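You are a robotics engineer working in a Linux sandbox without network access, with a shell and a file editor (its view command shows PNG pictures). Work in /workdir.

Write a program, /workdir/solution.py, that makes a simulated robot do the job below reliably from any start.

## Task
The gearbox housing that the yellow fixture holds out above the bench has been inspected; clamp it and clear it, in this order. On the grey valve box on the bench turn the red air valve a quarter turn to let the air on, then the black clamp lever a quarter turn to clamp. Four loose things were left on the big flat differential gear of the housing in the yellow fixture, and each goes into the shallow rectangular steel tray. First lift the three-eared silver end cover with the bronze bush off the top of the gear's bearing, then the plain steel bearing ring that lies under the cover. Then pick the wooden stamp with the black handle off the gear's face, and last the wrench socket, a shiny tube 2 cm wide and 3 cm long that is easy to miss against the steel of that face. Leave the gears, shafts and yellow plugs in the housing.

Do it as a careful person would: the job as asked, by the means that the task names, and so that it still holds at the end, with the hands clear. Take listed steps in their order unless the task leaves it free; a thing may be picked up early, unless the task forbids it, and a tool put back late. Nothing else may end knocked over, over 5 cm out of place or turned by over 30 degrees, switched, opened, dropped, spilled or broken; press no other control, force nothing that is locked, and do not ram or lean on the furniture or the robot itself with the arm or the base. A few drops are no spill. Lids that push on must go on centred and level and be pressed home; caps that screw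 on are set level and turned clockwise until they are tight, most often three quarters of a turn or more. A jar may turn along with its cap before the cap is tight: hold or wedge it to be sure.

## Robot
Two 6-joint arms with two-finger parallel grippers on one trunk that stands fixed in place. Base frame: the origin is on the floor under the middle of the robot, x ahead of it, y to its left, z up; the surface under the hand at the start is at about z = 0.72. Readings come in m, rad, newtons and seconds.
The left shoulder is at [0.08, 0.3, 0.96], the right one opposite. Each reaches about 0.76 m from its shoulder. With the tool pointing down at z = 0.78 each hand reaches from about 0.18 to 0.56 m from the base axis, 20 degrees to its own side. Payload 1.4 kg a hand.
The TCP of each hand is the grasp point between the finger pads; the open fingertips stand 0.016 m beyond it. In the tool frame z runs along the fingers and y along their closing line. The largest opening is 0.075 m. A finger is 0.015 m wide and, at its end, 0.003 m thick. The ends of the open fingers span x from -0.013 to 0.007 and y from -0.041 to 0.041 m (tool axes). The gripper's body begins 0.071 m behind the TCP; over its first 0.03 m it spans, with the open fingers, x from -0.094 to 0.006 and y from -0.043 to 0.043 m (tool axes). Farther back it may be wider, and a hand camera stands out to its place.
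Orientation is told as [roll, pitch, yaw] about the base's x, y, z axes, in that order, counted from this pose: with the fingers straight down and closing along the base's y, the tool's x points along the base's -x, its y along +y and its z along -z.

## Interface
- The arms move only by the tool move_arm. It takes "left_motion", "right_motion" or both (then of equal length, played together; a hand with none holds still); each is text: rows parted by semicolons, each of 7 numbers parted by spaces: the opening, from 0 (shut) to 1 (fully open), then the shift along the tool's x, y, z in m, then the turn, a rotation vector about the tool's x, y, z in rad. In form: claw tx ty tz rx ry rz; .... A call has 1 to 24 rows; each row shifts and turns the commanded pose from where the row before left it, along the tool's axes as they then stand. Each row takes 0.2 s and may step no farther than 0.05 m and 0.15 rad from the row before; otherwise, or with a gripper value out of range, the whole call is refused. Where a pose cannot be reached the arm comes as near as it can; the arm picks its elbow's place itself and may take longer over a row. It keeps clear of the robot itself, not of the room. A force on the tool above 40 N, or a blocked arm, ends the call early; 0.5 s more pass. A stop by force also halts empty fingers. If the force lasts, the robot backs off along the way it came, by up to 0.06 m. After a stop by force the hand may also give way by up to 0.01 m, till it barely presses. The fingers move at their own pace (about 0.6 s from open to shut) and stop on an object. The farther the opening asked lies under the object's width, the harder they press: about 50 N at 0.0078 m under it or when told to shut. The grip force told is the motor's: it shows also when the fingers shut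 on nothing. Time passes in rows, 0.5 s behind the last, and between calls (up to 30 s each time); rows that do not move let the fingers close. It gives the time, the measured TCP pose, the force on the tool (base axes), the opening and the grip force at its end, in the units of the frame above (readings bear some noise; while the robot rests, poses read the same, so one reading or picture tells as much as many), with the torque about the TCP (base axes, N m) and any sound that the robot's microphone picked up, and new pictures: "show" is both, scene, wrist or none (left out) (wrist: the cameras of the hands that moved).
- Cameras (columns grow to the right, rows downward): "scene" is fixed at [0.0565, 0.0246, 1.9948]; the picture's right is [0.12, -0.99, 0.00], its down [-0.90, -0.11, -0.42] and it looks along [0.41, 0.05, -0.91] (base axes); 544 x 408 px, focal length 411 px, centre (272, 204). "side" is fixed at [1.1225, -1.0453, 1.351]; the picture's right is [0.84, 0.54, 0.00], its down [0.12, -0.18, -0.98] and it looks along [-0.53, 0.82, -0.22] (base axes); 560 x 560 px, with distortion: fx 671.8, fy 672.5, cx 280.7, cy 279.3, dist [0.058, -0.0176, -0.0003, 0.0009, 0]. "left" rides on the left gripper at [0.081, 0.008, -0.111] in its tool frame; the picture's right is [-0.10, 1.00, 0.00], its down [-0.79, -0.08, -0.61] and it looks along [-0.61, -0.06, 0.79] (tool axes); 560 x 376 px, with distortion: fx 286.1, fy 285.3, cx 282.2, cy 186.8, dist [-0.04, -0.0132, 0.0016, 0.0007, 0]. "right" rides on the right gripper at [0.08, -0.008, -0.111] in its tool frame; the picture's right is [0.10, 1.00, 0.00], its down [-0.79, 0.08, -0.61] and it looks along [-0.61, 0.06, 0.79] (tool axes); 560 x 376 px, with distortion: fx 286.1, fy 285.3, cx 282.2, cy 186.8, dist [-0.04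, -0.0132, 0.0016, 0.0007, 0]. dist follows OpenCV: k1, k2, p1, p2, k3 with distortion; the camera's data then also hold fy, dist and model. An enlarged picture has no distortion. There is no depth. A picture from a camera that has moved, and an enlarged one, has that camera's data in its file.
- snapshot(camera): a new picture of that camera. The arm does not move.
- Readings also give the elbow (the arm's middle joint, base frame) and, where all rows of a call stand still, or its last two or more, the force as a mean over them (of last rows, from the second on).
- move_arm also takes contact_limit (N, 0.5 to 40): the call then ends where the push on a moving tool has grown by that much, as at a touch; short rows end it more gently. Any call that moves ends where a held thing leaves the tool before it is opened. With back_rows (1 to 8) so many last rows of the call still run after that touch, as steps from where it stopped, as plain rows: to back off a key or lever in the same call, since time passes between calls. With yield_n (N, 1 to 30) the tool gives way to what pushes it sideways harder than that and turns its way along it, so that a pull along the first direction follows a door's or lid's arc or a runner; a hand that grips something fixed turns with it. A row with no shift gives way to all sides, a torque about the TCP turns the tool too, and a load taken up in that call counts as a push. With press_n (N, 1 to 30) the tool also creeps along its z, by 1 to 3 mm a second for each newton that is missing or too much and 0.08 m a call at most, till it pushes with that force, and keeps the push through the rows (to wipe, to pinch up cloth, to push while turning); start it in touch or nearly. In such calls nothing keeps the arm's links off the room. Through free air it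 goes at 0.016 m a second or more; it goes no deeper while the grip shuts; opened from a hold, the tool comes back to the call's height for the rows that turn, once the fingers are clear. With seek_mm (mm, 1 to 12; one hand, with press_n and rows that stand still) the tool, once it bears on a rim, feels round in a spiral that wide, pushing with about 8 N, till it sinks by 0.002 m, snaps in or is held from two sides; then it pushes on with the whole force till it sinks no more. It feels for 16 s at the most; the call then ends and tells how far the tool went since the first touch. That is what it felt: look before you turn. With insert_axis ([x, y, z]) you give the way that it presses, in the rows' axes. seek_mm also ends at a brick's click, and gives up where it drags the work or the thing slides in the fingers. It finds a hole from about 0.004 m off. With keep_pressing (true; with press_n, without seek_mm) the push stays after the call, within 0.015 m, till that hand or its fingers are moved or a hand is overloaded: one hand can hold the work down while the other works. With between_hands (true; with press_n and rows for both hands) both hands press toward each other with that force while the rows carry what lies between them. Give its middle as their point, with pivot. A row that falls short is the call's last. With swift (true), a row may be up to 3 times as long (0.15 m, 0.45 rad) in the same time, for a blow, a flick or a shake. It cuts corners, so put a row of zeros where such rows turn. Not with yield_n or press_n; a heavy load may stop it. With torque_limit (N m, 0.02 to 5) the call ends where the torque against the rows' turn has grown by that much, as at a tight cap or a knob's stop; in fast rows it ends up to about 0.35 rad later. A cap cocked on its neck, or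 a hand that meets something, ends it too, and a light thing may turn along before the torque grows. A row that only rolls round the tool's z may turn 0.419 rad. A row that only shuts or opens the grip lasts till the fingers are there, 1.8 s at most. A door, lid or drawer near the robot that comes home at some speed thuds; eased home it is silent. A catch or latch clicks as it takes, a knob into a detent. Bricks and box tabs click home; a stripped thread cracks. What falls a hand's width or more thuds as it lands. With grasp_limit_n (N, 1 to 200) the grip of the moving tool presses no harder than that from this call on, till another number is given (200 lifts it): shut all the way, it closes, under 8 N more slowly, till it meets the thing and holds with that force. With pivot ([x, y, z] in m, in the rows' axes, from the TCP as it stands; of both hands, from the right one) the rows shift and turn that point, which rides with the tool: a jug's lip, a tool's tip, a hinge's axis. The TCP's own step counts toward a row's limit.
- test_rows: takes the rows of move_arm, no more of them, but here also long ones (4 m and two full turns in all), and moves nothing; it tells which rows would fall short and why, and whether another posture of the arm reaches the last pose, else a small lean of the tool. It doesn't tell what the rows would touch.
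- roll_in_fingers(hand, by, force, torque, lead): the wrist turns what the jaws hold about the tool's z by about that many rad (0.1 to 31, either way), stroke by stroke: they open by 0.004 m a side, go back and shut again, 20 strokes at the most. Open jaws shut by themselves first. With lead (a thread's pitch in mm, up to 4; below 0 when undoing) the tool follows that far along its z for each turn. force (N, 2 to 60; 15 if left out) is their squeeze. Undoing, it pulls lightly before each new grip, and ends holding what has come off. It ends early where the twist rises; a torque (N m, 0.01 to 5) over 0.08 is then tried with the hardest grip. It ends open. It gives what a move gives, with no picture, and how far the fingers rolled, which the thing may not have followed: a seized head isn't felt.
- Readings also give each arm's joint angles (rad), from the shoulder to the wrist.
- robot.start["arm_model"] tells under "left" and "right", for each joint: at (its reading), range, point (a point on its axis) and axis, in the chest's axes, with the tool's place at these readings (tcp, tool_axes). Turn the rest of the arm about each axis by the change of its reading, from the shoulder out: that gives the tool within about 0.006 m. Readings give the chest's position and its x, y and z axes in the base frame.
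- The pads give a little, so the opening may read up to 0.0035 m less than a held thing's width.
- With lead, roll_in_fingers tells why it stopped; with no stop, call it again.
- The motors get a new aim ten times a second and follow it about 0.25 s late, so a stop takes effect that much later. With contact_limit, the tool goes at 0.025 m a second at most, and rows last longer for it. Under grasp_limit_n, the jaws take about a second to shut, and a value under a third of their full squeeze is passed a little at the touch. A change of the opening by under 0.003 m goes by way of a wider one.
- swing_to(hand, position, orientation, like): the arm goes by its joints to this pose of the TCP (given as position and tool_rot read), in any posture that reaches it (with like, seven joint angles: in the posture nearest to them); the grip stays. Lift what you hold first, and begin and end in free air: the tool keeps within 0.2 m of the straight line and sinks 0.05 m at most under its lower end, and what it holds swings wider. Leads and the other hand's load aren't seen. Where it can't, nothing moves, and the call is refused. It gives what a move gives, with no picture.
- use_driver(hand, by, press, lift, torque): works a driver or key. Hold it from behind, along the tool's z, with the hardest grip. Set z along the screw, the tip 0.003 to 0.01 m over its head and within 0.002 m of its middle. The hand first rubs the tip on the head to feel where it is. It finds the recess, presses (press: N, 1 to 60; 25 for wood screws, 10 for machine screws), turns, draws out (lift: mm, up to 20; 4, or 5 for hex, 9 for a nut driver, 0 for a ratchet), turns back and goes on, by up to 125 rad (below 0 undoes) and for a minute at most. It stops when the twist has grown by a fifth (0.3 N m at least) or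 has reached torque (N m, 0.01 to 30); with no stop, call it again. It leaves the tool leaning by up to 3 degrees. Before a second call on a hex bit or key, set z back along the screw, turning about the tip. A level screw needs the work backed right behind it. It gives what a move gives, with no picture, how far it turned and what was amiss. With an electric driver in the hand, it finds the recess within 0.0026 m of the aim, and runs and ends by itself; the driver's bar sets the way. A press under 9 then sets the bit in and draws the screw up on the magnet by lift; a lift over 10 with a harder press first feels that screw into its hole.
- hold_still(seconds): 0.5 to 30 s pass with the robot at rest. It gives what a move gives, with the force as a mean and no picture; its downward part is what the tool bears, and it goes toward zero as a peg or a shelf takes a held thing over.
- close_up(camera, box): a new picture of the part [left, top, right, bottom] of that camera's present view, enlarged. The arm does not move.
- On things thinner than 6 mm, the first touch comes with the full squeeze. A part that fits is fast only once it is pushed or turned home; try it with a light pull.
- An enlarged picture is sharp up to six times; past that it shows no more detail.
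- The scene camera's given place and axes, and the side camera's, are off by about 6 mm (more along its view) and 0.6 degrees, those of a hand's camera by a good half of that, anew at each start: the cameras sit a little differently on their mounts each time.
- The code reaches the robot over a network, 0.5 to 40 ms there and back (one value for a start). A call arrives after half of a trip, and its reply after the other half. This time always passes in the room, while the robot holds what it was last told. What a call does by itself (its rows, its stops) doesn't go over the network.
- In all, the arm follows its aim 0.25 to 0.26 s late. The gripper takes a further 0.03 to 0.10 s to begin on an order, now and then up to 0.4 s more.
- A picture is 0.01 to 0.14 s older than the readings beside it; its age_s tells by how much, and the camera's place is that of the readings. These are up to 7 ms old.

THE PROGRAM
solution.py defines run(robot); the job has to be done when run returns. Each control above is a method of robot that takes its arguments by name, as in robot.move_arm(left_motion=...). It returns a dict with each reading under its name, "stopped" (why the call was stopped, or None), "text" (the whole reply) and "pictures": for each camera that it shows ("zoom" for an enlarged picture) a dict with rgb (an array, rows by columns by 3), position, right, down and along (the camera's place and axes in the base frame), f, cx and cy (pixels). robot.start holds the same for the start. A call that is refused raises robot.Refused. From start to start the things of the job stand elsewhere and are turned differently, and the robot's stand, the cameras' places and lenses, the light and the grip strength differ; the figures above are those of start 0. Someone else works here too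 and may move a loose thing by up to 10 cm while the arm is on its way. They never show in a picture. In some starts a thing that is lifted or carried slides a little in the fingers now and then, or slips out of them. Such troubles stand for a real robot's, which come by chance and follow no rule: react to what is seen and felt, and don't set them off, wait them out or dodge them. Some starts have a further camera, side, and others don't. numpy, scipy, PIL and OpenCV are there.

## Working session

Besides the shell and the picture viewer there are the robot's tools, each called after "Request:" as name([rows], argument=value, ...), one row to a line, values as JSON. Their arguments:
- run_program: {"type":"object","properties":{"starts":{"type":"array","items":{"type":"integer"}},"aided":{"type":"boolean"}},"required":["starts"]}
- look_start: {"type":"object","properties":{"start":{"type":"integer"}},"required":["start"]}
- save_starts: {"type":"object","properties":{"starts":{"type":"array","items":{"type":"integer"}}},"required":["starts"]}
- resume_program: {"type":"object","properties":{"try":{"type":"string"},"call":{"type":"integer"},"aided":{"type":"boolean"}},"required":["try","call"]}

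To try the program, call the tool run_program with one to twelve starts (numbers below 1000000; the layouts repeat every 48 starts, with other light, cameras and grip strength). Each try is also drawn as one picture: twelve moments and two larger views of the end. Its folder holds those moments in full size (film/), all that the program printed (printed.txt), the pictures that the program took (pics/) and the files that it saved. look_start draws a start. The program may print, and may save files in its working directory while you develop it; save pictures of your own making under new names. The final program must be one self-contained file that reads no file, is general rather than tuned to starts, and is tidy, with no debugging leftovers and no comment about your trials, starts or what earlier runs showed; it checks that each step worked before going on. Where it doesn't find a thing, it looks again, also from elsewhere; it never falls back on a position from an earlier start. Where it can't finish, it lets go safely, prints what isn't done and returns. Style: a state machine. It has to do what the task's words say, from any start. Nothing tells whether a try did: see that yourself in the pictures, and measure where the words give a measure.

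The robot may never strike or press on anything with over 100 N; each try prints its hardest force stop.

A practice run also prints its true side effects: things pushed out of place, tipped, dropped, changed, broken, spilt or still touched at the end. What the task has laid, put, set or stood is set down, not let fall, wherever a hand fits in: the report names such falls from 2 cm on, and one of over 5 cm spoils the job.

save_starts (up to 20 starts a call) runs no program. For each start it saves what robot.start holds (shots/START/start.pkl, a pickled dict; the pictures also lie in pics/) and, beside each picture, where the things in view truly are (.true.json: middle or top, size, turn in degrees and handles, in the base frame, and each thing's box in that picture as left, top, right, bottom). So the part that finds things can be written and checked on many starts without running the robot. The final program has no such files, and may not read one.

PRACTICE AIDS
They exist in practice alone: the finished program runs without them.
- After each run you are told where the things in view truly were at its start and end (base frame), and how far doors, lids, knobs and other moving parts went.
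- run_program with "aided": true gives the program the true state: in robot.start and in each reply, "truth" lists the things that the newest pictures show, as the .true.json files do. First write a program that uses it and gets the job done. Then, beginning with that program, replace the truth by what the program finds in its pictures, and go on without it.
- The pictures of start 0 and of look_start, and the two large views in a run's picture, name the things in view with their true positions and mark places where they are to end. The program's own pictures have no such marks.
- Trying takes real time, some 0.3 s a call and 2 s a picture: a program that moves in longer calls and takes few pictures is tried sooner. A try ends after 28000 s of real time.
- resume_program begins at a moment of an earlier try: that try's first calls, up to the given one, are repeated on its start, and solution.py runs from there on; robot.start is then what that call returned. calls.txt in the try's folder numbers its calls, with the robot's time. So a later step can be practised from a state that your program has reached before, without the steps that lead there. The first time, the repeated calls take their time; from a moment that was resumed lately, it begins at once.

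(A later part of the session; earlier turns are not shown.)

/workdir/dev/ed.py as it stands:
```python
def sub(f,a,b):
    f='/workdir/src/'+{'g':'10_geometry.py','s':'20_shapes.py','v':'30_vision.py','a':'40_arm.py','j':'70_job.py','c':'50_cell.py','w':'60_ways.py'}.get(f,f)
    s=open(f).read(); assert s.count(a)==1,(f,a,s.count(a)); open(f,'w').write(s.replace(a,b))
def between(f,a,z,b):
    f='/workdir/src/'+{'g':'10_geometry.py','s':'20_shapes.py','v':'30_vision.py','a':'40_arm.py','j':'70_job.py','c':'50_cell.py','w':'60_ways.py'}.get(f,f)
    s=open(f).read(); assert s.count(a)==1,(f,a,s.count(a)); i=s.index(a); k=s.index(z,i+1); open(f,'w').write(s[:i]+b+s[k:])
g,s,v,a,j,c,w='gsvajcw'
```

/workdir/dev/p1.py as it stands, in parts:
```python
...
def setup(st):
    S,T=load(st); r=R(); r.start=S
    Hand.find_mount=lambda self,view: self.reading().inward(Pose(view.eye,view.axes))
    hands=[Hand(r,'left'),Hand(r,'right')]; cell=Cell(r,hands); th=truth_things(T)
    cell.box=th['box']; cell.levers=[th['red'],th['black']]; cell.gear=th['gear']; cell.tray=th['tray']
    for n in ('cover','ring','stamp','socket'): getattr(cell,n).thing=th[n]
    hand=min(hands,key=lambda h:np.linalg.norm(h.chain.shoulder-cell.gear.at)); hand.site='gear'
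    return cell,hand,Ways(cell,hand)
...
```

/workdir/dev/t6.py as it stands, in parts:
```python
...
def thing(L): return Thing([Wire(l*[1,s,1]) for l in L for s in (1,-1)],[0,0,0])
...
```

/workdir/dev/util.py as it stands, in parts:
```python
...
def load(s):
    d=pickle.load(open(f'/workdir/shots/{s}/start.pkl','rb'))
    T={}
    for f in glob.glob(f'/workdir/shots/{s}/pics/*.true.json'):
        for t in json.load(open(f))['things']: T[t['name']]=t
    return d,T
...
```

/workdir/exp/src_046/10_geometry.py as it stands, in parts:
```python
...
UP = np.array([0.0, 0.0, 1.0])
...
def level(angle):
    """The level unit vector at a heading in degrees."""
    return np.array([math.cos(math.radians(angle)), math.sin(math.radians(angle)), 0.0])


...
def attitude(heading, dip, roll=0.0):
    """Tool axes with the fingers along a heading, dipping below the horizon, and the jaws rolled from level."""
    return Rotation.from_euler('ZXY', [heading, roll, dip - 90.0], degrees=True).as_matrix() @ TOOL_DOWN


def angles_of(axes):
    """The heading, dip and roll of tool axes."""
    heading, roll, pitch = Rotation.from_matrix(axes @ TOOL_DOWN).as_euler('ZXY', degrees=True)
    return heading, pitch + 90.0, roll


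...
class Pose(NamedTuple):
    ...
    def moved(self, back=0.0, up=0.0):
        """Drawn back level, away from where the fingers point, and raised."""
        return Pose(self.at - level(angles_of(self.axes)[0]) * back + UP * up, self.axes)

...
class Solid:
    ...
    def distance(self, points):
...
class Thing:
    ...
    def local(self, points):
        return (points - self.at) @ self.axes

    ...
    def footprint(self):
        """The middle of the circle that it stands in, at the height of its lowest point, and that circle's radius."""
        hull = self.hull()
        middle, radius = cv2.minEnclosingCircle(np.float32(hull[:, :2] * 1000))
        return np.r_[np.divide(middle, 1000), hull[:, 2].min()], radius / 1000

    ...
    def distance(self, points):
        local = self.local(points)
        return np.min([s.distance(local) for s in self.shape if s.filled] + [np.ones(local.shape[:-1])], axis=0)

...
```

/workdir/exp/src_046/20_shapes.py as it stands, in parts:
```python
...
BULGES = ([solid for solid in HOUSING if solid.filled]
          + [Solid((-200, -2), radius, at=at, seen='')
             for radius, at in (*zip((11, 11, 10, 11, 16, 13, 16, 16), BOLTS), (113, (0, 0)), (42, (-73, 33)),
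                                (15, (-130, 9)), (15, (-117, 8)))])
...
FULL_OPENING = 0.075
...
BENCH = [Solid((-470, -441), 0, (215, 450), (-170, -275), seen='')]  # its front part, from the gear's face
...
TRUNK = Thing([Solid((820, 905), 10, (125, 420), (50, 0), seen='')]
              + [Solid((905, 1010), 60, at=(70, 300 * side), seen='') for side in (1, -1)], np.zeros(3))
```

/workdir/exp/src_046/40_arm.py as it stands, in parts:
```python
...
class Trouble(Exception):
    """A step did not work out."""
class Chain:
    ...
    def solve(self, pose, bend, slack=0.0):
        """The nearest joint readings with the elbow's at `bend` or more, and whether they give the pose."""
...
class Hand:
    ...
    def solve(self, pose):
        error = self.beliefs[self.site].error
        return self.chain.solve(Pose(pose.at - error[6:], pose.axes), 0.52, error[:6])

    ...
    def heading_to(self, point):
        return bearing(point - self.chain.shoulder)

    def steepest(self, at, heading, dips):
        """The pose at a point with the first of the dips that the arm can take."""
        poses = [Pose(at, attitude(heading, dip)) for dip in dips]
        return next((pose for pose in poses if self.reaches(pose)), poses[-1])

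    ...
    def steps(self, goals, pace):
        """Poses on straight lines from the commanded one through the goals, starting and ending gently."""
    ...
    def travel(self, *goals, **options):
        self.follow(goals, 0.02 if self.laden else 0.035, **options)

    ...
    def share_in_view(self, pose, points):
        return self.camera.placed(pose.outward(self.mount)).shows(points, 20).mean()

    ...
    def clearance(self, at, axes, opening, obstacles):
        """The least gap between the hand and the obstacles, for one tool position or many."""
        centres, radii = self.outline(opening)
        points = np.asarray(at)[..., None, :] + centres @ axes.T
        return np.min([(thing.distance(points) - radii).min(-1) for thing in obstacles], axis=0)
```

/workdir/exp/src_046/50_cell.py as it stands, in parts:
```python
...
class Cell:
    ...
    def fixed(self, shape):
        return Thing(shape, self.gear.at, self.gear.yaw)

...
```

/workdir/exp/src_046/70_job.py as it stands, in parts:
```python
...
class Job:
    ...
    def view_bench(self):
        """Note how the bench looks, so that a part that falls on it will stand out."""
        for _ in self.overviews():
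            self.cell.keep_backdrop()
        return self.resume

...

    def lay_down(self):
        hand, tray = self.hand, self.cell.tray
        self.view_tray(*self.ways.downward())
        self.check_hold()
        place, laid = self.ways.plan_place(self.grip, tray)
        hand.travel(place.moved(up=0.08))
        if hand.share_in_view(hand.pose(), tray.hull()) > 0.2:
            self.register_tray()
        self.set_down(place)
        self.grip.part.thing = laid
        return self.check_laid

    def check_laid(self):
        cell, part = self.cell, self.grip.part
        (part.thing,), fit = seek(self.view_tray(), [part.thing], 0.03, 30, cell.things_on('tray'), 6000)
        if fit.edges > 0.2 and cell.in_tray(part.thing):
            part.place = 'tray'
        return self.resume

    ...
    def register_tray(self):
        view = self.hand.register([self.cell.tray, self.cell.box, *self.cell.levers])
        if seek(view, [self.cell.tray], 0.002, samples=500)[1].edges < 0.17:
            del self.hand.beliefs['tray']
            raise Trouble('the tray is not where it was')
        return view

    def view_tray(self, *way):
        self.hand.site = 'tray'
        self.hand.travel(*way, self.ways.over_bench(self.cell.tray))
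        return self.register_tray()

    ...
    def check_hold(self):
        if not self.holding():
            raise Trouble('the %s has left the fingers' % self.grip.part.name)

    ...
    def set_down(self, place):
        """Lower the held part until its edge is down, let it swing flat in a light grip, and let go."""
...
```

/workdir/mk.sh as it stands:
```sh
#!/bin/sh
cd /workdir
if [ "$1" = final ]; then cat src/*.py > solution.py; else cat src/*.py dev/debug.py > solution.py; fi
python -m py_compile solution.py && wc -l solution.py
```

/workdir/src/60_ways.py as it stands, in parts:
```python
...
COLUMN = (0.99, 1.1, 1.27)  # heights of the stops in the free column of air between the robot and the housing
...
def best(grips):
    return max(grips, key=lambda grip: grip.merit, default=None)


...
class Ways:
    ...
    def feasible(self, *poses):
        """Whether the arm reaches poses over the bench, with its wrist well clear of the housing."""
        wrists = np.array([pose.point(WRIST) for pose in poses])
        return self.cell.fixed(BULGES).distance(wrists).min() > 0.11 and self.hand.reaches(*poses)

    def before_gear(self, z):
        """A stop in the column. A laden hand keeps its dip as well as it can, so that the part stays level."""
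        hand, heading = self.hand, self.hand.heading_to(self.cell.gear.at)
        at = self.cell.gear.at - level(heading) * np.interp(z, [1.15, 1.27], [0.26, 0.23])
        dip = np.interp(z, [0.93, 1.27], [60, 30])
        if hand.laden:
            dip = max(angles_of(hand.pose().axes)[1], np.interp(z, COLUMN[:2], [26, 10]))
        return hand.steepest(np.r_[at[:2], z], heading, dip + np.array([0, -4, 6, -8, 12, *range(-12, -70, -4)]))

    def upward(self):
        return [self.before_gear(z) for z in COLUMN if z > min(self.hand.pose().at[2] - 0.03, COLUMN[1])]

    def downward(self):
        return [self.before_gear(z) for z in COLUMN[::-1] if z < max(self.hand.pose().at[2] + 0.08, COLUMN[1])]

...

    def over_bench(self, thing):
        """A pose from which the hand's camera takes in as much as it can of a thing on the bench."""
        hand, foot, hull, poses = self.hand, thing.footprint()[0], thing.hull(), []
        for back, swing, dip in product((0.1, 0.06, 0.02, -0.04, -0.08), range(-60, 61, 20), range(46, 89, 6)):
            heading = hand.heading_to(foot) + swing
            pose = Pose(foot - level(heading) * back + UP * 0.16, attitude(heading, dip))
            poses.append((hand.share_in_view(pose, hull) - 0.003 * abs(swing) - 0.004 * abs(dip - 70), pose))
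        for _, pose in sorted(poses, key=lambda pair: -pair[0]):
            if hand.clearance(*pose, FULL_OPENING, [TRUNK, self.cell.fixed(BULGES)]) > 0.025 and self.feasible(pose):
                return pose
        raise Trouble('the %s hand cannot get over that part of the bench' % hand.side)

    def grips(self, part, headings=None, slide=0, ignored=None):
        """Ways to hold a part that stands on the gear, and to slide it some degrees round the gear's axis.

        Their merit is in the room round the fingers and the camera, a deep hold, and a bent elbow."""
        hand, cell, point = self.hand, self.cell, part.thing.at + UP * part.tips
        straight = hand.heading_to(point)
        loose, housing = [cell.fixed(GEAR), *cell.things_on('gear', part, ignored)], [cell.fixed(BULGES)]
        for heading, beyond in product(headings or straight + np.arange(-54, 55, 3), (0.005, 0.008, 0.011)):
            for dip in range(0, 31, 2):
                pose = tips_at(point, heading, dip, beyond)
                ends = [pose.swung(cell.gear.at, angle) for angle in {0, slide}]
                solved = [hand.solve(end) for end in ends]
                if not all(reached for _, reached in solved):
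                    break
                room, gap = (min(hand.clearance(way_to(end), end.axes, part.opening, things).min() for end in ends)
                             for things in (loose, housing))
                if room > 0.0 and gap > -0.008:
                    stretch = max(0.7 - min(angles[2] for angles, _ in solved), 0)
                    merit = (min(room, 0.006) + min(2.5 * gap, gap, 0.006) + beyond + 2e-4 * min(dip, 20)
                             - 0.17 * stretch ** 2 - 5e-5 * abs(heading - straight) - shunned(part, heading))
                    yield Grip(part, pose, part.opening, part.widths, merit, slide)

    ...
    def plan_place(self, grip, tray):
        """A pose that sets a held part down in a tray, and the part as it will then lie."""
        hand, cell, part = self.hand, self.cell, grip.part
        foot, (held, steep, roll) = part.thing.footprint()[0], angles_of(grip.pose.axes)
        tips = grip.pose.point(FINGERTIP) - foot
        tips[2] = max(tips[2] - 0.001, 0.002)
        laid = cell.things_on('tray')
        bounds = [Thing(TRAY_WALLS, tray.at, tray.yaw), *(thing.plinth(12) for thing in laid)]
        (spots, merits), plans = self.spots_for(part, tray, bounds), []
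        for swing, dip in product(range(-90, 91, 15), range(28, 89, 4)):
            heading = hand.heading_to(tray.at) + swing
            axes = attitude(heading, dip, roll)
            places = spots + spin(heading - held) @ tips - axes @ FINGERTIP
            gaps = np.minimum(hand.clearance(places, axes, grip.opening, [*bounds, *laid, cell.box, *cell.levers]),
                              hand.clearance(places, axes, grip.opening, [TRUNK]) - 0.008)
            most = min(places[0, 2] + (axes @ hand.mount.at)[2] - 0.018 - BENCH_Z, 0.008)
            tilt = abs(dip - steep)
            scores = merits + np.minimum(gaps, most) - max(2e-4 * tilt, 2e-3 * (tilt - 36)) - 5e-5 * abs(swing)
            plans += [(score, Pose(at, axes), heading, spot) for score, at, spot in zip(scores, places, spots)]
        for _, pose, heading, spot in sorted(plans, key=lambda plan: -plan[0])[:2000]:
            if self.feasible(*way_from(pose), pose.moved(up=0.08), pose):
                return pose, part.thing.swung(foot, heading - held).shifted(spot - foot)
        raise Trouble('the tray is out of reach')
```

```bash
sort -n /tmp/o0 /tmp/o1; ps aux --sort=-%cpu | head -5 | cut -c1-150
```

```text
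 0 d12>32 s0.1 T 50 H103 e2.6  | d20>40 s0.6 T 48 H103 e2.7  | d20>28 s0.1 T 63 H103 e2.6  | d20>48 s0.5 T 18 H115 e2.6 
 1 d12>32 s0.2 T 42 H103 e2.6  | d20>48 s0.8 T 45 H103 e2.6  | d20>28 s0.1 T 64 H103 e2.6  | d20>44 s0.5 T 21 H115 e2.6 
 2 d 6>32 s0.1 T 87 H103 e2.5  | d12>48 s0.7 T 53 H103 e2.5  | d20>32 s0.0 T 46 H103 e2.5  | d20>36 s0.5 T100 H113 e2.5 
 3 d12>32 s0.1 T 52 H103 e2.6  | d20>40 s0.5 T 48 H103 e2.6  | d20>32 s0.0 T 62 H103 e2.6  | d20>36 s0.3 T 32 H115 e2.7 
 4 d 6>32 s0.1 T 93 H103 e2.5  | d12>40 s0.5 T 91 H104 e2.5  | d20>32 s0.0 T 93 H103 e2.5  | d18>36 s0.5 T 55 H115 e2.6 
 5 d12>36 s0.3 T 57 H103 e2.6  | d20>44 s0.8 T 54 H103 e2.6  | d20>28 s0.1 T 44 H103 e2.6  | d20>40 s0.3 T 63 H108 e2.6 
 6 d12>32 s0.1 T 64 H103 e2.6  | d20>40 s0.6 T 48 H103 e2.6  | d20>28 s0.1 T 64 H103 e2.6  | d20>44 s0.4 T 29 H114 e2.6 
 7 d12>36 s0.3 T 41 H106 e2.7  | d20>44 s0.8 T 20 H106 e2.7  | d20>32 s0.0 T 18 H106 e2.6  | d20>36 s0.5 T 51 H118 e2.7 
 8 d20>40 s0.2 T 37 H103 e2.7  | d24>40 s0.5 T  3 H103 e2.7  | d20>28 s0.1 T 21 H103 e2.7  | d20>36 s0.1 T 23 H115 e2.7 
 9 d14>32 s0.1 T 59 H103 e2.6  | d20>44 s0.5 T 22 H104 e2.7  | d20>28 s0.0 T 52 H103 e2.6  | d20>36 s0.5 T 53 H115 e2.7 
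10 d12>40 s0.2 T 60 H103 e2.6  | d20>44 s0.6 T 32 H103 e2.6  | d20>28 s0.1 T 64 H103 e2.6  | d20>40 s0.1 T 64 H115 e2.6 
11 d14>40 s0.3 T 46 H104 e2.6  | d20>40 s0.6 T 50 H103 e2.7  | d20>28 s0.1 T 32 H103 e2.6  | d20>40 s0.3 T 59 H115 e2.6 
12 d12>32 s0.1 T 64 H103 e2.6  | d20>44 s0.7 T 52 H103 e2.6  | d20>28 s0.1 T 64 H103 e2.6  | d20>40 s0.4 T 36 H114 e2.6 
13 d14>32 s0.1 T 21 H103 e2.6  | d20>40 s0.5 T 34 H103 e2.8  | d20>28 s0.1 T 41 H103 e2.6  | d20>52 s0.7 T  9 H115 e2.7 
14 d 6>32 s0.1 T 91 H103 e2.5  | d12>40 s0.5 T 72 H103 e2.6  | d20>32 s0.0 T 54 H103 e2.5  | d20>36 s0.5 T 97 H114 e2.5 
15 d 6>36 s0.1 T 67 H103 e2.5  | d12>52 s0.8 T 17 H103 e2.6  | d20>28 s0.1 T 61 H103 e2.6  | d18>44 s0.5 T 24 H115 e2.5 
16 d 6>32 s0.1 T 82 H103 e2.5  | d12>44 s0.6 T 66 H104 e2.5  | d20>28 s0.1 T 92 H103 e2.5  | d18>48 s0.5 T 13 H115 e2.5 
17 d12>36 s0.2 T 44 H103 e2.6  | d20>44 s0.7 T 28 H103 e2.7  | d20>28 s0.1 T 61 H103 e2.6  | d20>40 s0.1 T 33 H115 e2.6 
18 d12>32 s0.1 T 61 H103 e2.6  | d20>40 s0.3 T 36 H103 e2.7  | d20>32 s0.0 T 44 H103 e2.6  | d20>36 s0.5 T 56 H113 e2.6 
19 d10>40 s0.3 T 21 H119 e2.7  | d14>36 s0.2 T  4 H119 e2.8  | d20>40 s0.0 T 18 H119 e2.5  | d22>32 s0.1 T  6 H131 e2.5 
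20 d 6>32 s0.1 T 92 H103 e2.5  | d12>48 s0.8 T 56 H103 e2.5  | d20>28 s0.1 T 92 H103 e2.5  | d18>40 s0.1 T 90 H115 e2.5 
21 d 6>40 s0.2 T 87 H103 e2.5  | d12>48 s0.7 T 20 H103 e2.5  | d20>28 s0.1 T 69 H103 e2.6  | d20>36 s0.5 T 72 H115 e2.5 
22 d 6>32 s0.1 T 82 H103 e2.5  | d12>40 s0.5 T 94 H103 e2.5  | d20>28 s0.1 T 85 H103 e2.5  | d20>36 s0.5 T 59 H115 e2.5 
23 d12>40 s0.3 T 54 H103 e2.6  | d20>52 s0.5 T  9 H103 e2.6  | d20>28 s0.1 T 46 H103 e2.7  | d20>40 s0.1 T 57 H115 e2.6 
24 d12>40 s0.2 T 47 H103 e2.6  | d20>48 s0.7 T 32 H103 e2.7  | d20>28 s0.0 T 23 H103 e2.7  | d20>40 s0.3 T 58 H105 e2.6 
25 d 6>32 s0.1 T 91 H103 e2.5  | d12>40 s0.7 T 93 H103 e2.5  | d20>28 s0.1 T 93 H103 e2.5  | d20>36 s0.5 T 58 H115 e2.6 
26 d12>36 s0.3 T 50 H103 e2.6  | d20>40 s0.6 T 46 H103 e2.7  | d20>28 s0.0 T 34 H103 e2.6  | d20>40 s0.5 T 60 H112 e2.6 
27 d12>36 s0.2 T 48 H103 e2.6  | d20>40 s0.6 T 47 H103 e2.6  | d20>28 s0.1 T 20 H103 e2.6  | d20>36 s0.5 T 60 H112 e2.6 
28 d20>32 s0.1 T 37 H103 e2.7  | d24>48 s0.6 T  6 H103 e2.7  | d20>28 s0.1 T 37 H103 e2.7  | d20>40 s0.1 T 37 H115 e2.7 
29 d12>36 s0.2 T 64 H103 e2.6  | d20>44 s0.7 T 33 H103 e2.6  | d20>28 s0.1 T 64 H103 e2.6  | d20>40 s0.1 T 65 H115 e2.6 
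30 d14>32 s0.1 T 62 H103 e2.6  | d20>40 s0.6 T 48 H104 e2.6  | d20>28 s0.1 T 62 H103 e2.6  | d20>40 s0.4 T 30 H115 e2.6 
31 d 6>40 s0.3 T 93 H103 e2.5  | d12>40 s0.5 T 45 H103 e2.5  | d20>28 s0.1 T 54 H103 e2.5  | d20>40 s0.1 T 92 H115 e2.5 
32 d12>40 s0.2 T 44 H103 e2.6  | d20>48 s0.7 T 37 H103 e2.6  | d20>28 s0.1 T 18 H103 e2.6  | d20>40 s0.1 T 10 H115 e2.6 
33 d 6>32 s0.1 T 88 H103 e2.5  | d12>40 s0.5 T 61 H103 e2.5  | d20>32 s0.0 T 61 H103 e2.5  | d20>36 s0.5 T 97 H114 e2.5 
34 d14>40 s0.2 T 55 H103 e2.6  | d20>52 s0.6 T 17 H104 e2.6  | d20>28 s0.2 T 61 H103 e2.6  | d20>40 s0.1 T 61 H115 e2.6 
35 d12>36 s0.2 T 55 H106 e2.6  | d20>40 s0.6 T 37 H106 e2.7  | d20>28 s0.1 T 63 H106 e2.6  | d20>48 s0.5 T 21 H118 e2.6 
37 d20>32 s0.1 T 36 H103 e2.7  | d24>40 s0.3 T  1 H103 e2.8  | d20>28 s0.0 T 20 H103 e2.7  | d20>36 s0.5 T 15 H110 e2.8 
USER       PID %CPU %MEM    VSZ   RSS TTY      STAT START   TIME COMMAND
root      7664  0.5  0.0      0     0 ?        I    00:59   1:23 [kdamond.0]
```

```bash
kill -- -$(cat /tmp/bash_jobs.1000/e3b562907ff6/pid) 2>/dev/null; cd /workdir/dev; export PYTHONPATH=.:$PYTHONPATH; python - <<'EOF'
from ed import *
between(w,"    def over_bench(self, thing):","    def grips(self, part",'''    def best_view(self, thing, poses):
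        """Of poses with their costs, the one that is clear and shows the hand's camera the most of a thing."""
        hand, hull, obstacles = self.hand, thing.hull(), [TRUNK, self.cell.fixed(BULGES)]
        for pose, _ in sorted(poses, key=lambda pair: pair[1] - hand.share_in_view(pair[0], hull)):
            if hand.clearance(*pose, FULL_OPENING, obstacles) > 0.025 and self.feasible(pose):
                return pose
        raise Trouble('the %s hand cannot get over that part of the bench' % hand.side)

    def over_bench(self, thing):
        foot, poses = thing.footprint()[0], []
        for back, swing, dip in product((0.1, 0.06, 0.02, -0.04, -0.08), range(-60, 61, 20), range(46, 89, 6)):
            heading = self.hand.heading_to(foot) + swing
            pose = Pose(foot - level(heading) * back + UP * 0.16, attitude(heading, dip))
            poses.append((pose, 0.003 * abs(swing) + 0.004 * abs(dip - 70)))
        return self.best_view(thing, poses)

    def over_place(self, place):
        """Poses that bring a held part over the tray as level as may be, and only then tip the camera towards it."""
        (heading, dip, roll), poses = angles_of(place.axes), []
        for back, more in product((-0.04, -0.02, 0, 0.02, 0.04, 0.06), range(0, 25, 4)):
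            pose = Pose(place.moved(back, 0.09).at, attitude(heading, dip + more, roll))
            poses.append((pose, 0.0008 * more ** 2 + 60 * back ** 2))
        view = self.best_view(self.cell.tray, poses)
        return self.hand.steepest(view.at, heading, np.arange(self.carrying_dip(view.at[2]), 92, 4)), view

''')
between(w,"    def before_gear(self, z):","    def upward(self):",'''    def carrying_dip(self, z):
        """The dip that keeps a held part as it is; but low down the elbow cannot fold enough for a flat hand."""
        return max(angles_of(self.hand.pose().axes)[1], np.interp(z, COLUMN[:2], [26, 10]))

    def before_gear(self, z):
        heading = self.hand.heading_to(self.cell.gear.at)
        at = self.cell.gear.at - level(heading) * np.interp(z, [1.15, 1.27], [0.26, 0.23])
        dip = self.carrying_dip(z) if self.hand.laden else np.interp(z, [0.93, 1.27], [60, 30])
        return self.hand.steepest(np.r_[at[:2], z], heading, dip + np.array([0, -4, 6, -8, 12, *range(-12, -70, -4)]))

''')
sub(w,"hand.clearance(places, axes, grip.opening, [TRUNK]) - 0.008)","hand.clearance(places + UP * 0.08, axes, grip.opening, [TRUNK]) - 0.008)")
between(j,"    def lay_down(self):","    def check_laid(self):",'''    def lay_down(self):
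        """On a second go the hand first takes a view of the whole tray."""
        hand, tray = self.hand, self.cell.tray
        hand.site, way = 'tray', self.ways.downward()
        if self.tries > 1:
            self.view_tray(*way)
            way = []
        place, laid = self.ways.plan_place(self.grip, tray)
        hand.travel(*way, *self.ways.over_place(place))
        self.check_hold()
        if hand.share_in_view(hand.pose(), tray.hull()) > 0.2:
            self.register_tray()
        self.set_down(place)
        self.grip.part.thing = laid
        return self.check_laid

''')
sub(j,'''        """Note how the bench looks, so that a part that falls on it will stand out."""
''','''        """Get to know the tray from near, and note how the bench looks, so that a part that falls will stand out."""
        self.view_tray(*self.ways.downward())
''')
EOF
cat > r6.py <<'EOF'
from p1 import *
import sys,os
C=pickle.load(open('grips.pkl','rb')) if os.path.exists('grips.pkl') else {}
for st in map(int,sys.argv[1:]):
    cell,hand,w=setup(st); out=[]; t=time.time()
    for part in cell.parts:
        h=hand.heading_to(part.thing.at); g=best(w.grips(part,[h-24,h-12,h,h+12,h+24],ignored=cell.stamp)); part.place='astray'; hand.laden=True
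        hand.pose=lambda: g.pose
        place,laid=w.plan_place(g,cell.tray); lv,view=w.over_place(place)
        share=hand.share_in_view(view,cell.tray.hull())
        way=w.downward()+[lv,view,place.moved(up=.06)]
        hand.command=way[0]; P=hand.steps(way[1:],0.03)
        sol=[hand.solve(p) for p in P]
        tr=min(hand.clearance(*p,0.03,[TRUNK]) for p in P)
        out.append('d%2.0f>%2.0f>%2.0f>%2.0f b%2.0f s%.1f T%3.0f e%.1f%s'%(*[angles_of(p.axes)[1] for p in (g.pose,lv,view,place)],100*(place.at-view.at)@level(angles_of(place.axes)[0]),share,tr*1000,max(a[2] for a,_ in sol),' ' if all(r for _,r in sol) else '!'))
        part.thing,part.place=laid,'tray'
    print('%2d'%st,'|'.join(out),'%.0fs'%(time.time()-t),flush=True)
EOF
python r6.py 0 8 13 19 28 2 26 > /tmp/o0 & python r6.py 7 15 23 37 32 16 27 > /tmp/o1; wait; sort -n /tmp/o0 /tmp/o1
```

```text
 0 d12>26>36>32 b 2 s0.2 T 35 e2.7 |d20>26>40>40 b 2 s0.7 T 45 e2.8 |d20>26>36>28 b 2 s0.2 T 61 e2.6 |d30>30>44>36 b-2 s0.5 T 17 e2.7  16s
 7 d12>26>40>36 b 0 s0.3 T 40 e2.7 |d20>26>48>44 b 0 s0.8 T 20 e2.9 |d20>26>44>32 b-4 s0.0 T 17 e2.8 |d30>30>36>36 b 0 s0.5 T 55 e2.6  16s
15 d 6>26>48>36 b 4 s0.5 T 57 e2.7 |d10>26>64>48 b 0 s0.8 T  7 e2.8 |d20>26>40>28 b 2 s0.5 T 68 e2.7 |d26>26>36>36 b-2 s0.5 T 20 e2.6  13s
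16 d 6>26>36>32 b 2 s0.2 T 58 e2.6 |d10>26>44>44 b 2 s0.8 T 30 e2.7 |d20>26>32>28 b 2 s0.2 T 95 e2.6 |d26>26>44>36 b-2 s0.5 T 18 e2.6  13s
23 d12>26>44>40 b 2 s0.5 T 49 e2.7 |d20>26>40>40 b 0 s0.5 T 39 e2.8 |d20>26>44>28 b-2 s0.5 T 21 e2.7 |d30>30>36>36 b 0 s0.5 T 24 e2.6  14s
27 d12>26>40>36 b 0 s0.2 T 48 e2.6 |d20>26>48>40 b 2 s0.7 T 45 e2.7 |d20>26>44>28 b 0 s0.2 T 21 e2.7 |d30>30>36>36 b 0 s0.5 T 65 e2.6  15s
32 d12>26>36>32 b 0 s0.2 T 32 e2.6 |d20>26>48>48 b 2 s0.8 T 32 e2.7 |d20>26>32>28 b 2 s0.2 T 55 e2.6 |d30>30>52>36 b 0 s0.5 T 12 e2.6  14s
37 d20>26>40>32 b 4 s0.5 T  1 e2.9 |d24>26>44>40 b 4 s0.5 T  7 e2.8 |d20>26>32>32 b-4 s0.0 T  4 e2.8 |d30>30>48>36 b 6 s1.0 T 11 e2.8  16sTraceback (most recent call last):
  File "/workdir/dev/r6.py", line 9, in <module>
    place,laid=w.plan_place(g,cell.tray); lv,view=w.over_place(place)
                                                  ~~~~~~~~~~~~^^^^^^^
  File "/workdir/src/60_ways.py", line 113, in over_place
    view = self.best_view(self.cell.tray, poses)
  File "/workdir/src/60_ways.py", line 97, in best_view
    raise Trouble('the %s hand cannot get over that part of the bench' % hand.side)
lib.Trouble: the left hand cannot get over that part of the bench
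```

```bash
cd /workdir/dev; export PYTHONPATH=.:$PYTHONPATH; python - <<'EOF'
from ed import *
between(w,"    def best_view(self, thing, poses):","    def grips(self, part",'''    def over_bench(self, thing):
        """A pose from which the hand's camera takes in much of a thing on the bench, with a held part tilted little."""
        hand, foot, hull, poses = self.hand, thing.footprint()[0], thing.hull(), []
        present = angles_of(hand.pose().axes)[1]
        for back, swing, dip in product((0.1, 0.06, 0.02, -0.04, -0.08), range(-60, 61, 20), range(46, 89, 6)):
            heading = hand.heading_to(foot) + swing
            pose = Pose(foot - level(heading) * back + UP * 0.16, attitude(heading, dip))
            cost = 0.003 * abs(swing) + (0.015 * abs(dip - present) if hand.laden else 0.004 * abs(dip - 70))
            poses.append((hand.share_in_view(pose, hull) - cost, pose))
        for _, pose in sorted(poses, key=lambda pair: -pair[0]):
            if hand.clearance(*pose, FULL_OPENING, [TRUNK, self.cell.fixed(BULGES)]) > 0.025 and self.feasible(pose):
                return pose
        raise Trouble('the %s hand cannot get over that part of the bench' % hand.side)

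''')
between(w,"    def carrying_dip(self, z):","    def upward(self):",'''    def before_gear(self, z):
        """A stop in the column. A laden hand keeps its dip as well as it can, so that the part stays level."""
        hand, heading = self.hand, self.hand.heading_to(self.cell.gear.at)
        at = self.cell.gear.at - level(heading) * np.interp(z, [1.15, 1.27], [0.26, 0.23])
        dip = np.interp(z, [0.93, 1.27], [60, 30])
        if hand.laden:
            dip = max(angles_of(hand.pose().axes)[1], np.interp(z, COLUMN[:2], [26, 10]))
        return hand.steepest(np.r_[at[:2], z], heading, dip + np.array([0, -4, 6, -8, 12, *range(-12, -70, -4)]))

''')
sub(w,"""            gaps = np.minimum(hand.clearance(places, axes, grip.opening, [*bounds, *laid, cell.box, *cell.levers]),
                              hand.clearance(places + UP * 0.08, axes, grip.opening, [TRUNK]) - 0.008)
""","""            gaps = np.minimum(hand.clearance(places, axes, grip.opening, [*bounds, *laid, cell.box, *cell.levers]),
                              hand.clearance([places, places + UP * 0.08], axes, grip.opening, [TRUNK]).min(0) - 0.008)
""")
between(j,"    def lay_down(self):","    def check_laid(self):",'''    def lay_down(self):
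        """Go straight over the part's place if the tray will be in view from there, and else by way of a wider view."""
        hand, tray, way = self.hand, self.cell.tray, self.ways.downward()
        hand.site = 'tray'
        place, laid = self.ways.plan_place(self.grip, tray)
        above = place.moved(up=0.08)
        if self.tries > 1 or hand.share_in_view(above, tray.hull()) < 0.3:
            self.view_tray(*way)
            way = []
        hand.travel(*way, above)
        self.check_hold()
        if hand.share_in_view(hand.pose(), tray.hull()) > 0.2:
            self.register_tray()
        self.set_down(place)
        self.grip.part.thing = laid
        return self.check_laid

''')
EOF
cat > r6.py <<'EOF'
from p1 import *
import sys,os
for st in map(int,sys.argv[1:]):
    cell,hand,w=setup(st); out=[]; t=time.time()
    for part in cell.parts:
        h=hand.heading_to(part.thing.at); g=best(w.grips(part,[h-24,h-12,h,h+12,h+24],ignored=cell.stamp)); part.place='astray'; hand.laden=True
        hand.pose=lambda: g.pose
        place,laid=w.plan_place(g,cell.tray); above=place.moved(up=.08)
        view=above if hand.share_in_view(above,cell.tray.hull())>0.3 else w.over_bench(cell.tray)
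        share=hand.share_in_view(view,cell.tray.hull())
        way=w.downward()+[view,above,place]
        hand.command=way[0]; P=hand.steps(way[1:],0.03)
        sol=[hand.solve(p) for p in P]
        tr=min(hand.clearance(*p,0.03,[TRUNK]) for p in P)
        out.append('d%2.0f>%2.0f>%2.0f edge%3.0f s%.1f T%3.0f e%.1f%s'%(*[angles_of(p.axes)[1] for p in (g.pose,view,place)],-100*cell.fixed(BENCH).distance(np.r_[view.at[:2],0.7]) if 0 else 100*(cell.gear.local(view.at)[0]+.385),share,tr*1000,max(a[2] for a,_ in sol),' ' if all(r for _,r in sol) else '!'))
        part.thing,part.place=laid,'tray'
    print('%2d'%st,'|'.join(out),flush=True)
EOF
python r6.py 0 8 13 19 28 2 26 > /tmp/o0 & python r6.py 7 15 23 37 32 16 27 > /tmp/o1; wait; sort -n /tmp/o0 /tmp/o1
```

```text
 0 d12>46>32 edge  9 s0.7 T 22 e2.6 |d20>40>40 edge 13 s0.6 T 48 e2.7 |d20>46>28 edge  9 s0.7 T 51 e2.6 |d30>48>48 edge  6 s0.5 T 17 e2.6 
 2 d 6>52>32 edge  2 s0.7 T 48 e2.5 |d12>48>48 edge  3 s0.7 T 37 e2.5 |d20>52>32 edge  2 s0.7 T 35 e2.5 |d26>36>36 edge 15 s0.5 T100 e2.5 
 7 d12>52>36 edge  6 s0.8 T 42 e2.6 |d20>44>44 edge  6 s0.8 T 20 e2.7 |d20>52>32 edge  6 s0.8 T 17 e2.6 |d30>36>36 edge 14 s0.5 T 55 e2.6 
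 8 d20>52>40 edge 14 s0.7 T 38 e2.7 |d24>40>40 edge 12 s0.5 T  3 e2.7 |d20>52>28 edge 14 s0.7 T 21 e2.7 |d30>52>36 edge 14 s0.7 T 25 e2.6 
13 d14>46>32 edge  6 s0.7 T 24 e2.7 |d20>40>40 edge 10 s0.5 T 34 e2.8 |d20>46>28 edge  6 s0.7 T 27 e2.7 |d30>52>52 edge  5 s0.7 T  9 e2.7 
15 d 6>46>36 edge  4 s0.5 T 34 e2.5 |d10>40>40 edge  4 s0.5 T 80 e2.6 |d20>46>28 edge  4 s0.5 T 34 e2.6 |d26>44>44 edge  5 s0.5 T 15 e2.5 
16 d 6>52>32 edge  4 s0.8 T 51 e2.5 |d10>44>44 edge  9 s0.6 T 45 e2.5 |d20>52>28 edge  4 s0.8 T 52 e2.5 |d26>44>44 edge  6 s0.6 T 21 e2.5 
19 d10>40>40 edge 11 s0.3 T 18 e2.7 |d18>64>40 edge 11 s0.5 T-38 e2.8 |d20>64>40 edge 11 s0.5 T  8 e2.6 |d22>64>32 edge 11 s0.5 T-18 e2.7 
23 d12>46>40 edge  8 s0.5 T 28 e2.6 |d20>40>40 edge 12 s0.5 T 32 e2.7 |d20>46>28 edge  8 s0.5 T 28 e2.6 |d30>44>44 edge 11 s0.5 T 19 e2.5 
26 d12>46>36 edge  8 s0.7 T 52 e2.6 |d20>40>40 edge  9 s0.6 T 46 e2.7 |d20>46>28 edge  8 s0.7 T 34 e2.6 |d30>40>40 edge 16 s0.5 T 65 e2.6 
27 d12>52>36 edge  9 s0.7 T 57 e2.6 |d20>40>40 edge  9 s0.6 T 47 e2.6 |d20>52>28 edge  9 s0.7 T 16 e2.6 |d30>36>36 edge 16 s0.5 T 65 e2.6 
28 d20>58>32 edge 10 s0.7 T 31 e2.7 |d24>48>48 edge 13 s0.6 T  5 e2.7 |d20>58>28 edge 10 s0.7 T 31 e2.7 |d30>58>40 edge 10 s0.7 T 33 e2.6 
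32 d12>52>40 edge  5 s0.7 T 37 e2.6 |d20>48>48 edge  9 s0.7 T 37 e2.6 |d20>52>28 edge  5 s0.7 T 37 e2.6 |d30>52>40 edge  5 s0.7 T 33 e2.5 
37 d20>52>32 edge 12 s0.8 T 26 e2.7 |d24>44>44 edge  6 s0.5 T 17 e2.8 |d20>52>32 edge 12 s0.8 T 22 e2.7 |d30>36>36 edge 16 s0.5 T 18 e2.8 
```

```bash
cd /workdir/dev; export PYTHONPATH=.:$PYTHONPATH; python - <<'EOF'
from ed import *
sub(w,"""            cost = 0.003 * abs(swing) + (0.015 * abs(dip - present) if hand.laden else 0.004 * abs(dip - 70))
            poses.append((hand.share_in_view(pose, hull) - cost, pose))
""","""            cost = 0.015 * abs(dip - present) + 4 * abs(back) if hand.laden else 0.004 * abs(dip - 70)
            poses.append((hand.share_in_view(pose, hull) - cost - 0.003 * abs(swing), pose))
""")
sub(w,'''"""A pose from which the hand's camera takes in much of a thing on the bench, with a held part tilted little."""''','''"""A pose that shows the hand's camera much of a thing on the bench, and keeps a held part well over it."""''')
EOF
cat > r7.py <<'EOF'
from p1 import *
cell,hand,w=setup(19); print(cell.tray.at,cell.tray.yaw,hand.chain.shoulder)
d=lambda p:'%s %s'%((p.at*1000).round(),np.round(angles_of(p.axes)))
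print('empty',d(w.over_bench(cell.tray)))
for part in cell.parts:
    h=hand.heading_to(part.thing.at); g=best(w.grips(part,[h-24,h-12,h,h+12,h+24],ignored=cell.stamp)); part.place='astray'; hand.laden=True
    hand.pose=lambda: g.pose
    place,laid=w.plan_place(g,cell.tray); above=place.moved(up=.08)
    view=above if hand.share_in_view(above,cell.tray.hull())>0.3 else w.over_bench(cell.tray)
    way=w.downward()+[view,above,place]; print(part.name)
    for a,b in zip(way[1:],way[2:]):
        hand.command=a; P=hand.steps([b],0.03)
        print('   ',d(b),[int(1000*hand.clearance(*p,0.03,[TRUNK])) for p in P],'tcp',int(1000*min(TRUNK.distance(p.at) for p in P)))
    part.thing,part.place=laid,'tray'
EOF
python r7.py & python r6.py 2 15 16 32 0 ; wait
```

```text
 2 d 6>52>32 edge  7 s0.5 T 91 e2.5 |d12>48>48 edge  3 s0.7 T 37 e2.5 |d20>52>32 edge  7 s0.5 T 35 e2.5 |d26>36>36 edge 15 s0.5 T100 e2.5 
[ 0.247 -0.301  0.72 ] -41.0 [ 0.0696 -0.3176  0.9599]
empty [ 287. -297.  880.] [ 5. 82.  0.]
end cover
    [ 394. -309.  990.] [ 1. 26. -0.] [124, 118, 102, 88, 81] tcp 225
    [ 288. -285.  837.] [-70.  40.   0.] [75, 64, 54, 45, 37, 30, 25, 22, 21, 21, 22, 23, 25, 27, 24, 23] tcp 102
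    [ 288. -285.  837.] [-70.  40.   0.] [23, 23] tcp 102
    [ 288. -285.  757.] [-70.  40.   0.] [23, 23, 23, 18] tcp 102
bearing ring
    [ 394. -309.  990.] [ 1. 26. -0.] [122, 116, 107, 89, 81] tcp 225
    [ 283. -284.  880.] [25. 64.  0.] [75, 65, 57, 50, 45, 40, 37, 34, 31, 29] tcp 98
    [ 252. -356.  821.] [-85.  40.   0.] [27, 23, 18, 12, 6, 3, -1, -6, -11, -17, -23, -28, -34, -38, -32, -25, -17, -9, -4, -2, 0, 2, 4] tcp 67
    [ 252. -356.  741.] [-85.  40.   0.] [4, 4, 4, 6] tcp 68
stamp
    [ 394. -309.  990.] [ 1. 26. -0.] [122, 116, 108, 89, 81] tcp 225
    [ 283. -284.  880.] [25. 64.  0.] [75, 65, 57, 50, 45, 40, 37, 34, 31, 29] tcp 98
    [ 258. -212.  859.] [95. 40.  0.] [27, 22, 17, 13, 9, 7, 10, 15, 22, 22, 20, 19, 19, 19, 21, 22] tcp 72
    [ 258. -212.  779.] [95. 40.  0.] [22, 19, 16, 16] tcp 72
socket
    [ 283. -284.  880.] [25. 64.  0.] [75, 65, 57, 50, 45, 40, 37, 34, 31, 29] tcp 98
    [ 345. -281.  828.] [-70.  32.   0.] [27, 21, 16, 10, 4, -1, -8, -14, -20, -15, -9, -2, 5, 14, 24, 34, 46, 58, 68, 74, 77] tcp 99
    [ 345. -281.  748.] [-70.  32.   0.] [77, 67, 62, 62] tcp 160
15 d 6>46>36 edge  7 s0.5 T 65 e2.5 |d10>40>40 edge  4 s0.5 T 80 e2.6 |d20>46>28 edge  7 s0.5 T 43 e2.6 |d26>44>44 edge  5 s0.5 T 15 e2.5 
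16 d 6>46>32 edge 11 s0.5 T 51 e2.5 |d10>44>44 edge  9 s0.6 T 45 e2.5 |d20>46>28 edge 11 s0.5 T 96 e2.5 |d26>44>44 edge  6 s0.6 T 21 e2.5 
32 d12>46>40 edge 10 s0.5 T 59 e2.6 |d20>48>48 edge  9 s0.7 T 37 e2.6 |d20>46>28 edge 10 s0.5 T 60 e2.6 |d30>46>40 edge 10 s0.5 T 33 e2.5 
 0 d12>46>32 edge 11 s0.5 T 22 e2.6 |d20>40>40 edge 13 s0.6 T 48 e2.7 |d20>46>28 edge 11 s0.5 T 32 e2.6 |d30>48>48 edge  6 s0.5 T 17 e2.6 
```

```bash
cd /workdir/runs; for d in 043_start163 043_start211 041_start67 041_start115; do echo $d; grep -E "STOP|plan_place|TROUBLE" $d/log.txt | cut -c1-190; done; grep -A3 "plan_place" 043_start163/log.txt | grep " move " | cut -c1-130
```

```text
043_start163
[136.2]   plan_place [ 283.1 -282.4  757.3] [79.9 40.   0. ] gap 14.3 local [18. 40.  4.]
[233.9]   plan_place [ 253.5 -348.8  741.8] [-85.1  44.    0. ] gap 0.9 local [ 36. -24.   4.]
[325.2]   plan_place [ 305.  -326.2  778. ] [64.5 32.   0. ] gap 19.3 local [60. 24.  4.]
[405.3]   plan_place [ 251.8 -201.3  748.7] [95. 36.  0.] gap -3.8 local [-60.  80.   4.]
043_start211
[139.7]   plan_place [ 294.5 -272.8  757.3] [66. 40.  0.] gap 13.2 local [12. 40.  4.]
[202.8] TROUBLE the fingers did not get the bearing ring
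[266.1]   plan_place [ 258.8 -349.6  741.8] [-84.  44.   0.] gap 5.2 local [ 36. -40.   4.]
[361.2]   plan_place [ 268.1 -204.4  777.3] [82. 28.  0.] gap 12.6 local [-54.  72.   4.]
[434.5]   plan_place [ 254.6 -223.6  748.7] [82.3 36.   0. ] gap -2.0 local [-48.  48.   4.]
041_start67
[140.2]   plan_place [ 269.1 -321.9  756.7] [-84.8  36.    0. ] gap 9.1 local [-12.  40.   4.]
[162.1]   STOP rm can: row 6 (row 6: joint 6 at its end (1 is at the shoulder); short by 0.005 m and 0.0 rad)
[163.6]   STOP rm can: row 2 (row 2: joint 6 at its end (1 is at the shoulder); short by 0.033 m and 0.017 rad)
[164.5]   STOP rm can: row 2 (row 2: joint 6 at its end (1 is at the shoulder); short by 0.024 m and 0.017 rad)
[165.5]   STOP rm can: row 2 (row 2: joint 6 at its end (1 is at the shoulder); short by 0.02 m and 0.017 rad)
[166.2]   STOP rm can: row 1 (row 1: joint 6 at its end (1 is at the shoulder); short by 0.013 m and 0.017 rad)
[166.9]   STOP rm can: row 1 (row 1: joint 6 at its end (1 is at the shoulder); short by 0.008 m and 0.017 rad)
[167.7]   STOP rm can: row 1 (row 1: joint 6 at its end (1 is at the shoulder); short by 0.008 m and 0.017 rad)
[168.4]   STOP rm can: row 1 (row 1: joint 6 at its end (1 is at the shoulder); short by 0.008 m and 0.017 rad)
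[169.1]   STOP rm can: row 1 (row 1: joint 6 at its end (1 is at the shoulder); short by 0.008 m and 0.017 rad)
[169.1] TROUBLE the way is beyond the reach of the right arm
[170.7]   STOP rm can: row 3 (row 3: joint 6 at its end (1 is at the shoulder); short by 0.009 m and 0.0 rad)
[171.6]   STOP rm can: row 2 (row 2: joint 6 at its end (1 is at the shoulder); short by 0.006 m and 0.0 rad)
[172.5]   STOP rm can: row 2 (row 2: joint 6 at its end (1 is at the shoulder); short by 0.009 m and 0.0 rad)
[173.5]   STOP rm can: row 2 (row 2: joint 6 at its end (1 is at the shoulder); short by 0.008 m and 0.017 rad)
[174.4]   STOP rm can: row 2 (row 2: joint 6 at its end (1 is at the shoulder); short by 0.007 m and 0.0 rad)
[175.3]   STOP rm can: row 2 (row 2: joint 6 at its end (1 is at the shoulder); short by 0.009 m and 0.017 rad)
[176.3]   STOP rm can: row 2 (row 2: joint 6 at its end (1 is at the shoulder); short by 0.008 m and 0.017 rad)
[177.2]   STOP rm can: row 2 (row 2: joint 6 at its end (1 is at the shoulder); short by 0.007 m and 0.017 rad)
[177.2] TROUBLE the way is beyond the reach of the right arm
[343.7]   plan_place [ 261.3 -347.4  742.2] [-85.1  48.    0. ] gap 8.2 local [ 30. -32.   4.]
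[365.0]   STOP stopped in row 1 (right hand): the force on the tool passed its limit at 40 N (the readings are from after the stop); the commanded pose is now the measured one
[365.0] TROUBLE the right arm stopped in row 1 (right hand): the force on the tool passed its limit at 40 N (the readings are from after the stop); the commanded pose is now the measured one
[442.1]   plan_place [ 311. -324.  778.] [65.2 32.   0. ] gap 19.0 local [54. 16.  4.]
[465.1]   STOP rm can: row 2 (row 2: joint 6 at its end (1 is at the shoulder); short by 0.01 m and 0.0 rad)
[465.9]   STOP rm can: row 1 (row 1: joint 6 at its end (1 is at the shoulder); short by 0.008 m and 0.0 rad)
[466.8]   STOP rm can: row 2 (row 2: joint 6 at its end (1 is at the shoulder); short by 0.013 m and 0.017 rad)
[534.4]   plan_place [ 360.5 -280.7  748.7] [35.6 36.   0. ] gap -3.4 local [60. 80.  4.]
041_start115
[132.1]   plan_place [ 280.6 -280.4  757.3] [80.4 40.   0. ] gap 13.8 local [18. 40.  4.]
[296.4]   plan_place [ 255.9 -346.2  740.7] [-84.6  36.    0. ] gap -2.1 local [ 42. -24.   4.]
[322.2]   STOP rm can: row 3 (row 3: joint 6 at its end (1 is at the shoulder); short by 0.014 m and 0.0 rad)
[393.6]   plan_place [ 291. -334.  778.] [65.4 32.   0. ] gap 19.3 local [60.  8.  4.]
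[416.9]   STOP rm can: row 2 (row 2: joint 6 at its end (1 is at the shoulder); short by 0.02 m and 0.017 rad)
[417.8]   STOP rm can: row 2 (row 2: joint 6 at its end (1 is at the shoulder); short by 0.02 m and 0.017 rad)
[418.8]   STOP rm can: row 2 (row 2: joint 6 at its end (1 is at the shoulder); short by 0.016 m and 0.017 rad)
[460.9] TROUBLE the stamp is not where it was
[496.2] TROUBLE the stamp is not where it was
[531.9] TROUBLE the stamp is not where it was
[564.9] TROUBLE the stamp is not where it was
[632.0]   plan_place [ 259.1 -204.5  748.7] [81.3 36.   0. ] gap -4.0 local [-48.  80.   4.]
[146.7]   move [ 283.1 -282.4  837.3] dip 40 miss [6.1 1.7 2.8] lag [3.5 2.9 3.2] w 28.7 elbow 2.491
[245.2]   move [ 253.5 -348.8  821.8] dip 44 miss [ 1.4 -2.   2.2] lag [ 1.9 -1.6  2. ] w 68.1 elbow 2.606
[334.9]   move [ 305.  -326.2  858. ] dip 32 miss [0.2 1.  4.4] lag [ 1.6 -0.5  1.1] w 22.7 elbow 2.466
[336.0]   move [ 305.  -326.2  838. ] dip 32 miss [-3.3  2.1 -2.6] lag [-1.9  1.5 -1.5] w 22.7 elbow 2.48
[337.6]   move [ 305.  -326.2  811.8] dip 32 miss [ 0.6 -0.5 -0.3] lag [-1.3  1.1 -1.9] w 22.7 elbow 2.534
[418.4]   move [ 251.8 -201.3  828.7] dip 36 miss [2.4 0.6 2.3] lag [0.1 1.5 0.3] w 20.1 elbow 2.653
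[419.8]   move [ 251.8 -201.3  808.7] dip 36 miss [-1.6  0.  -2.5] lag [-1.6  1.5 -2.2] w 20.1 elbow 2.674
[421.3]   move [ 251.8 -201.3  778.6] dip 36 miss [ 0.3 -0.5  1.6] lag [-1.3  1.  -0.8] w 20.1 elbow 2.717
```

```bash
cd /workdir; ./mk.sh; awk 'length>120' src/*.py
```

```text
1752 solution.py
```

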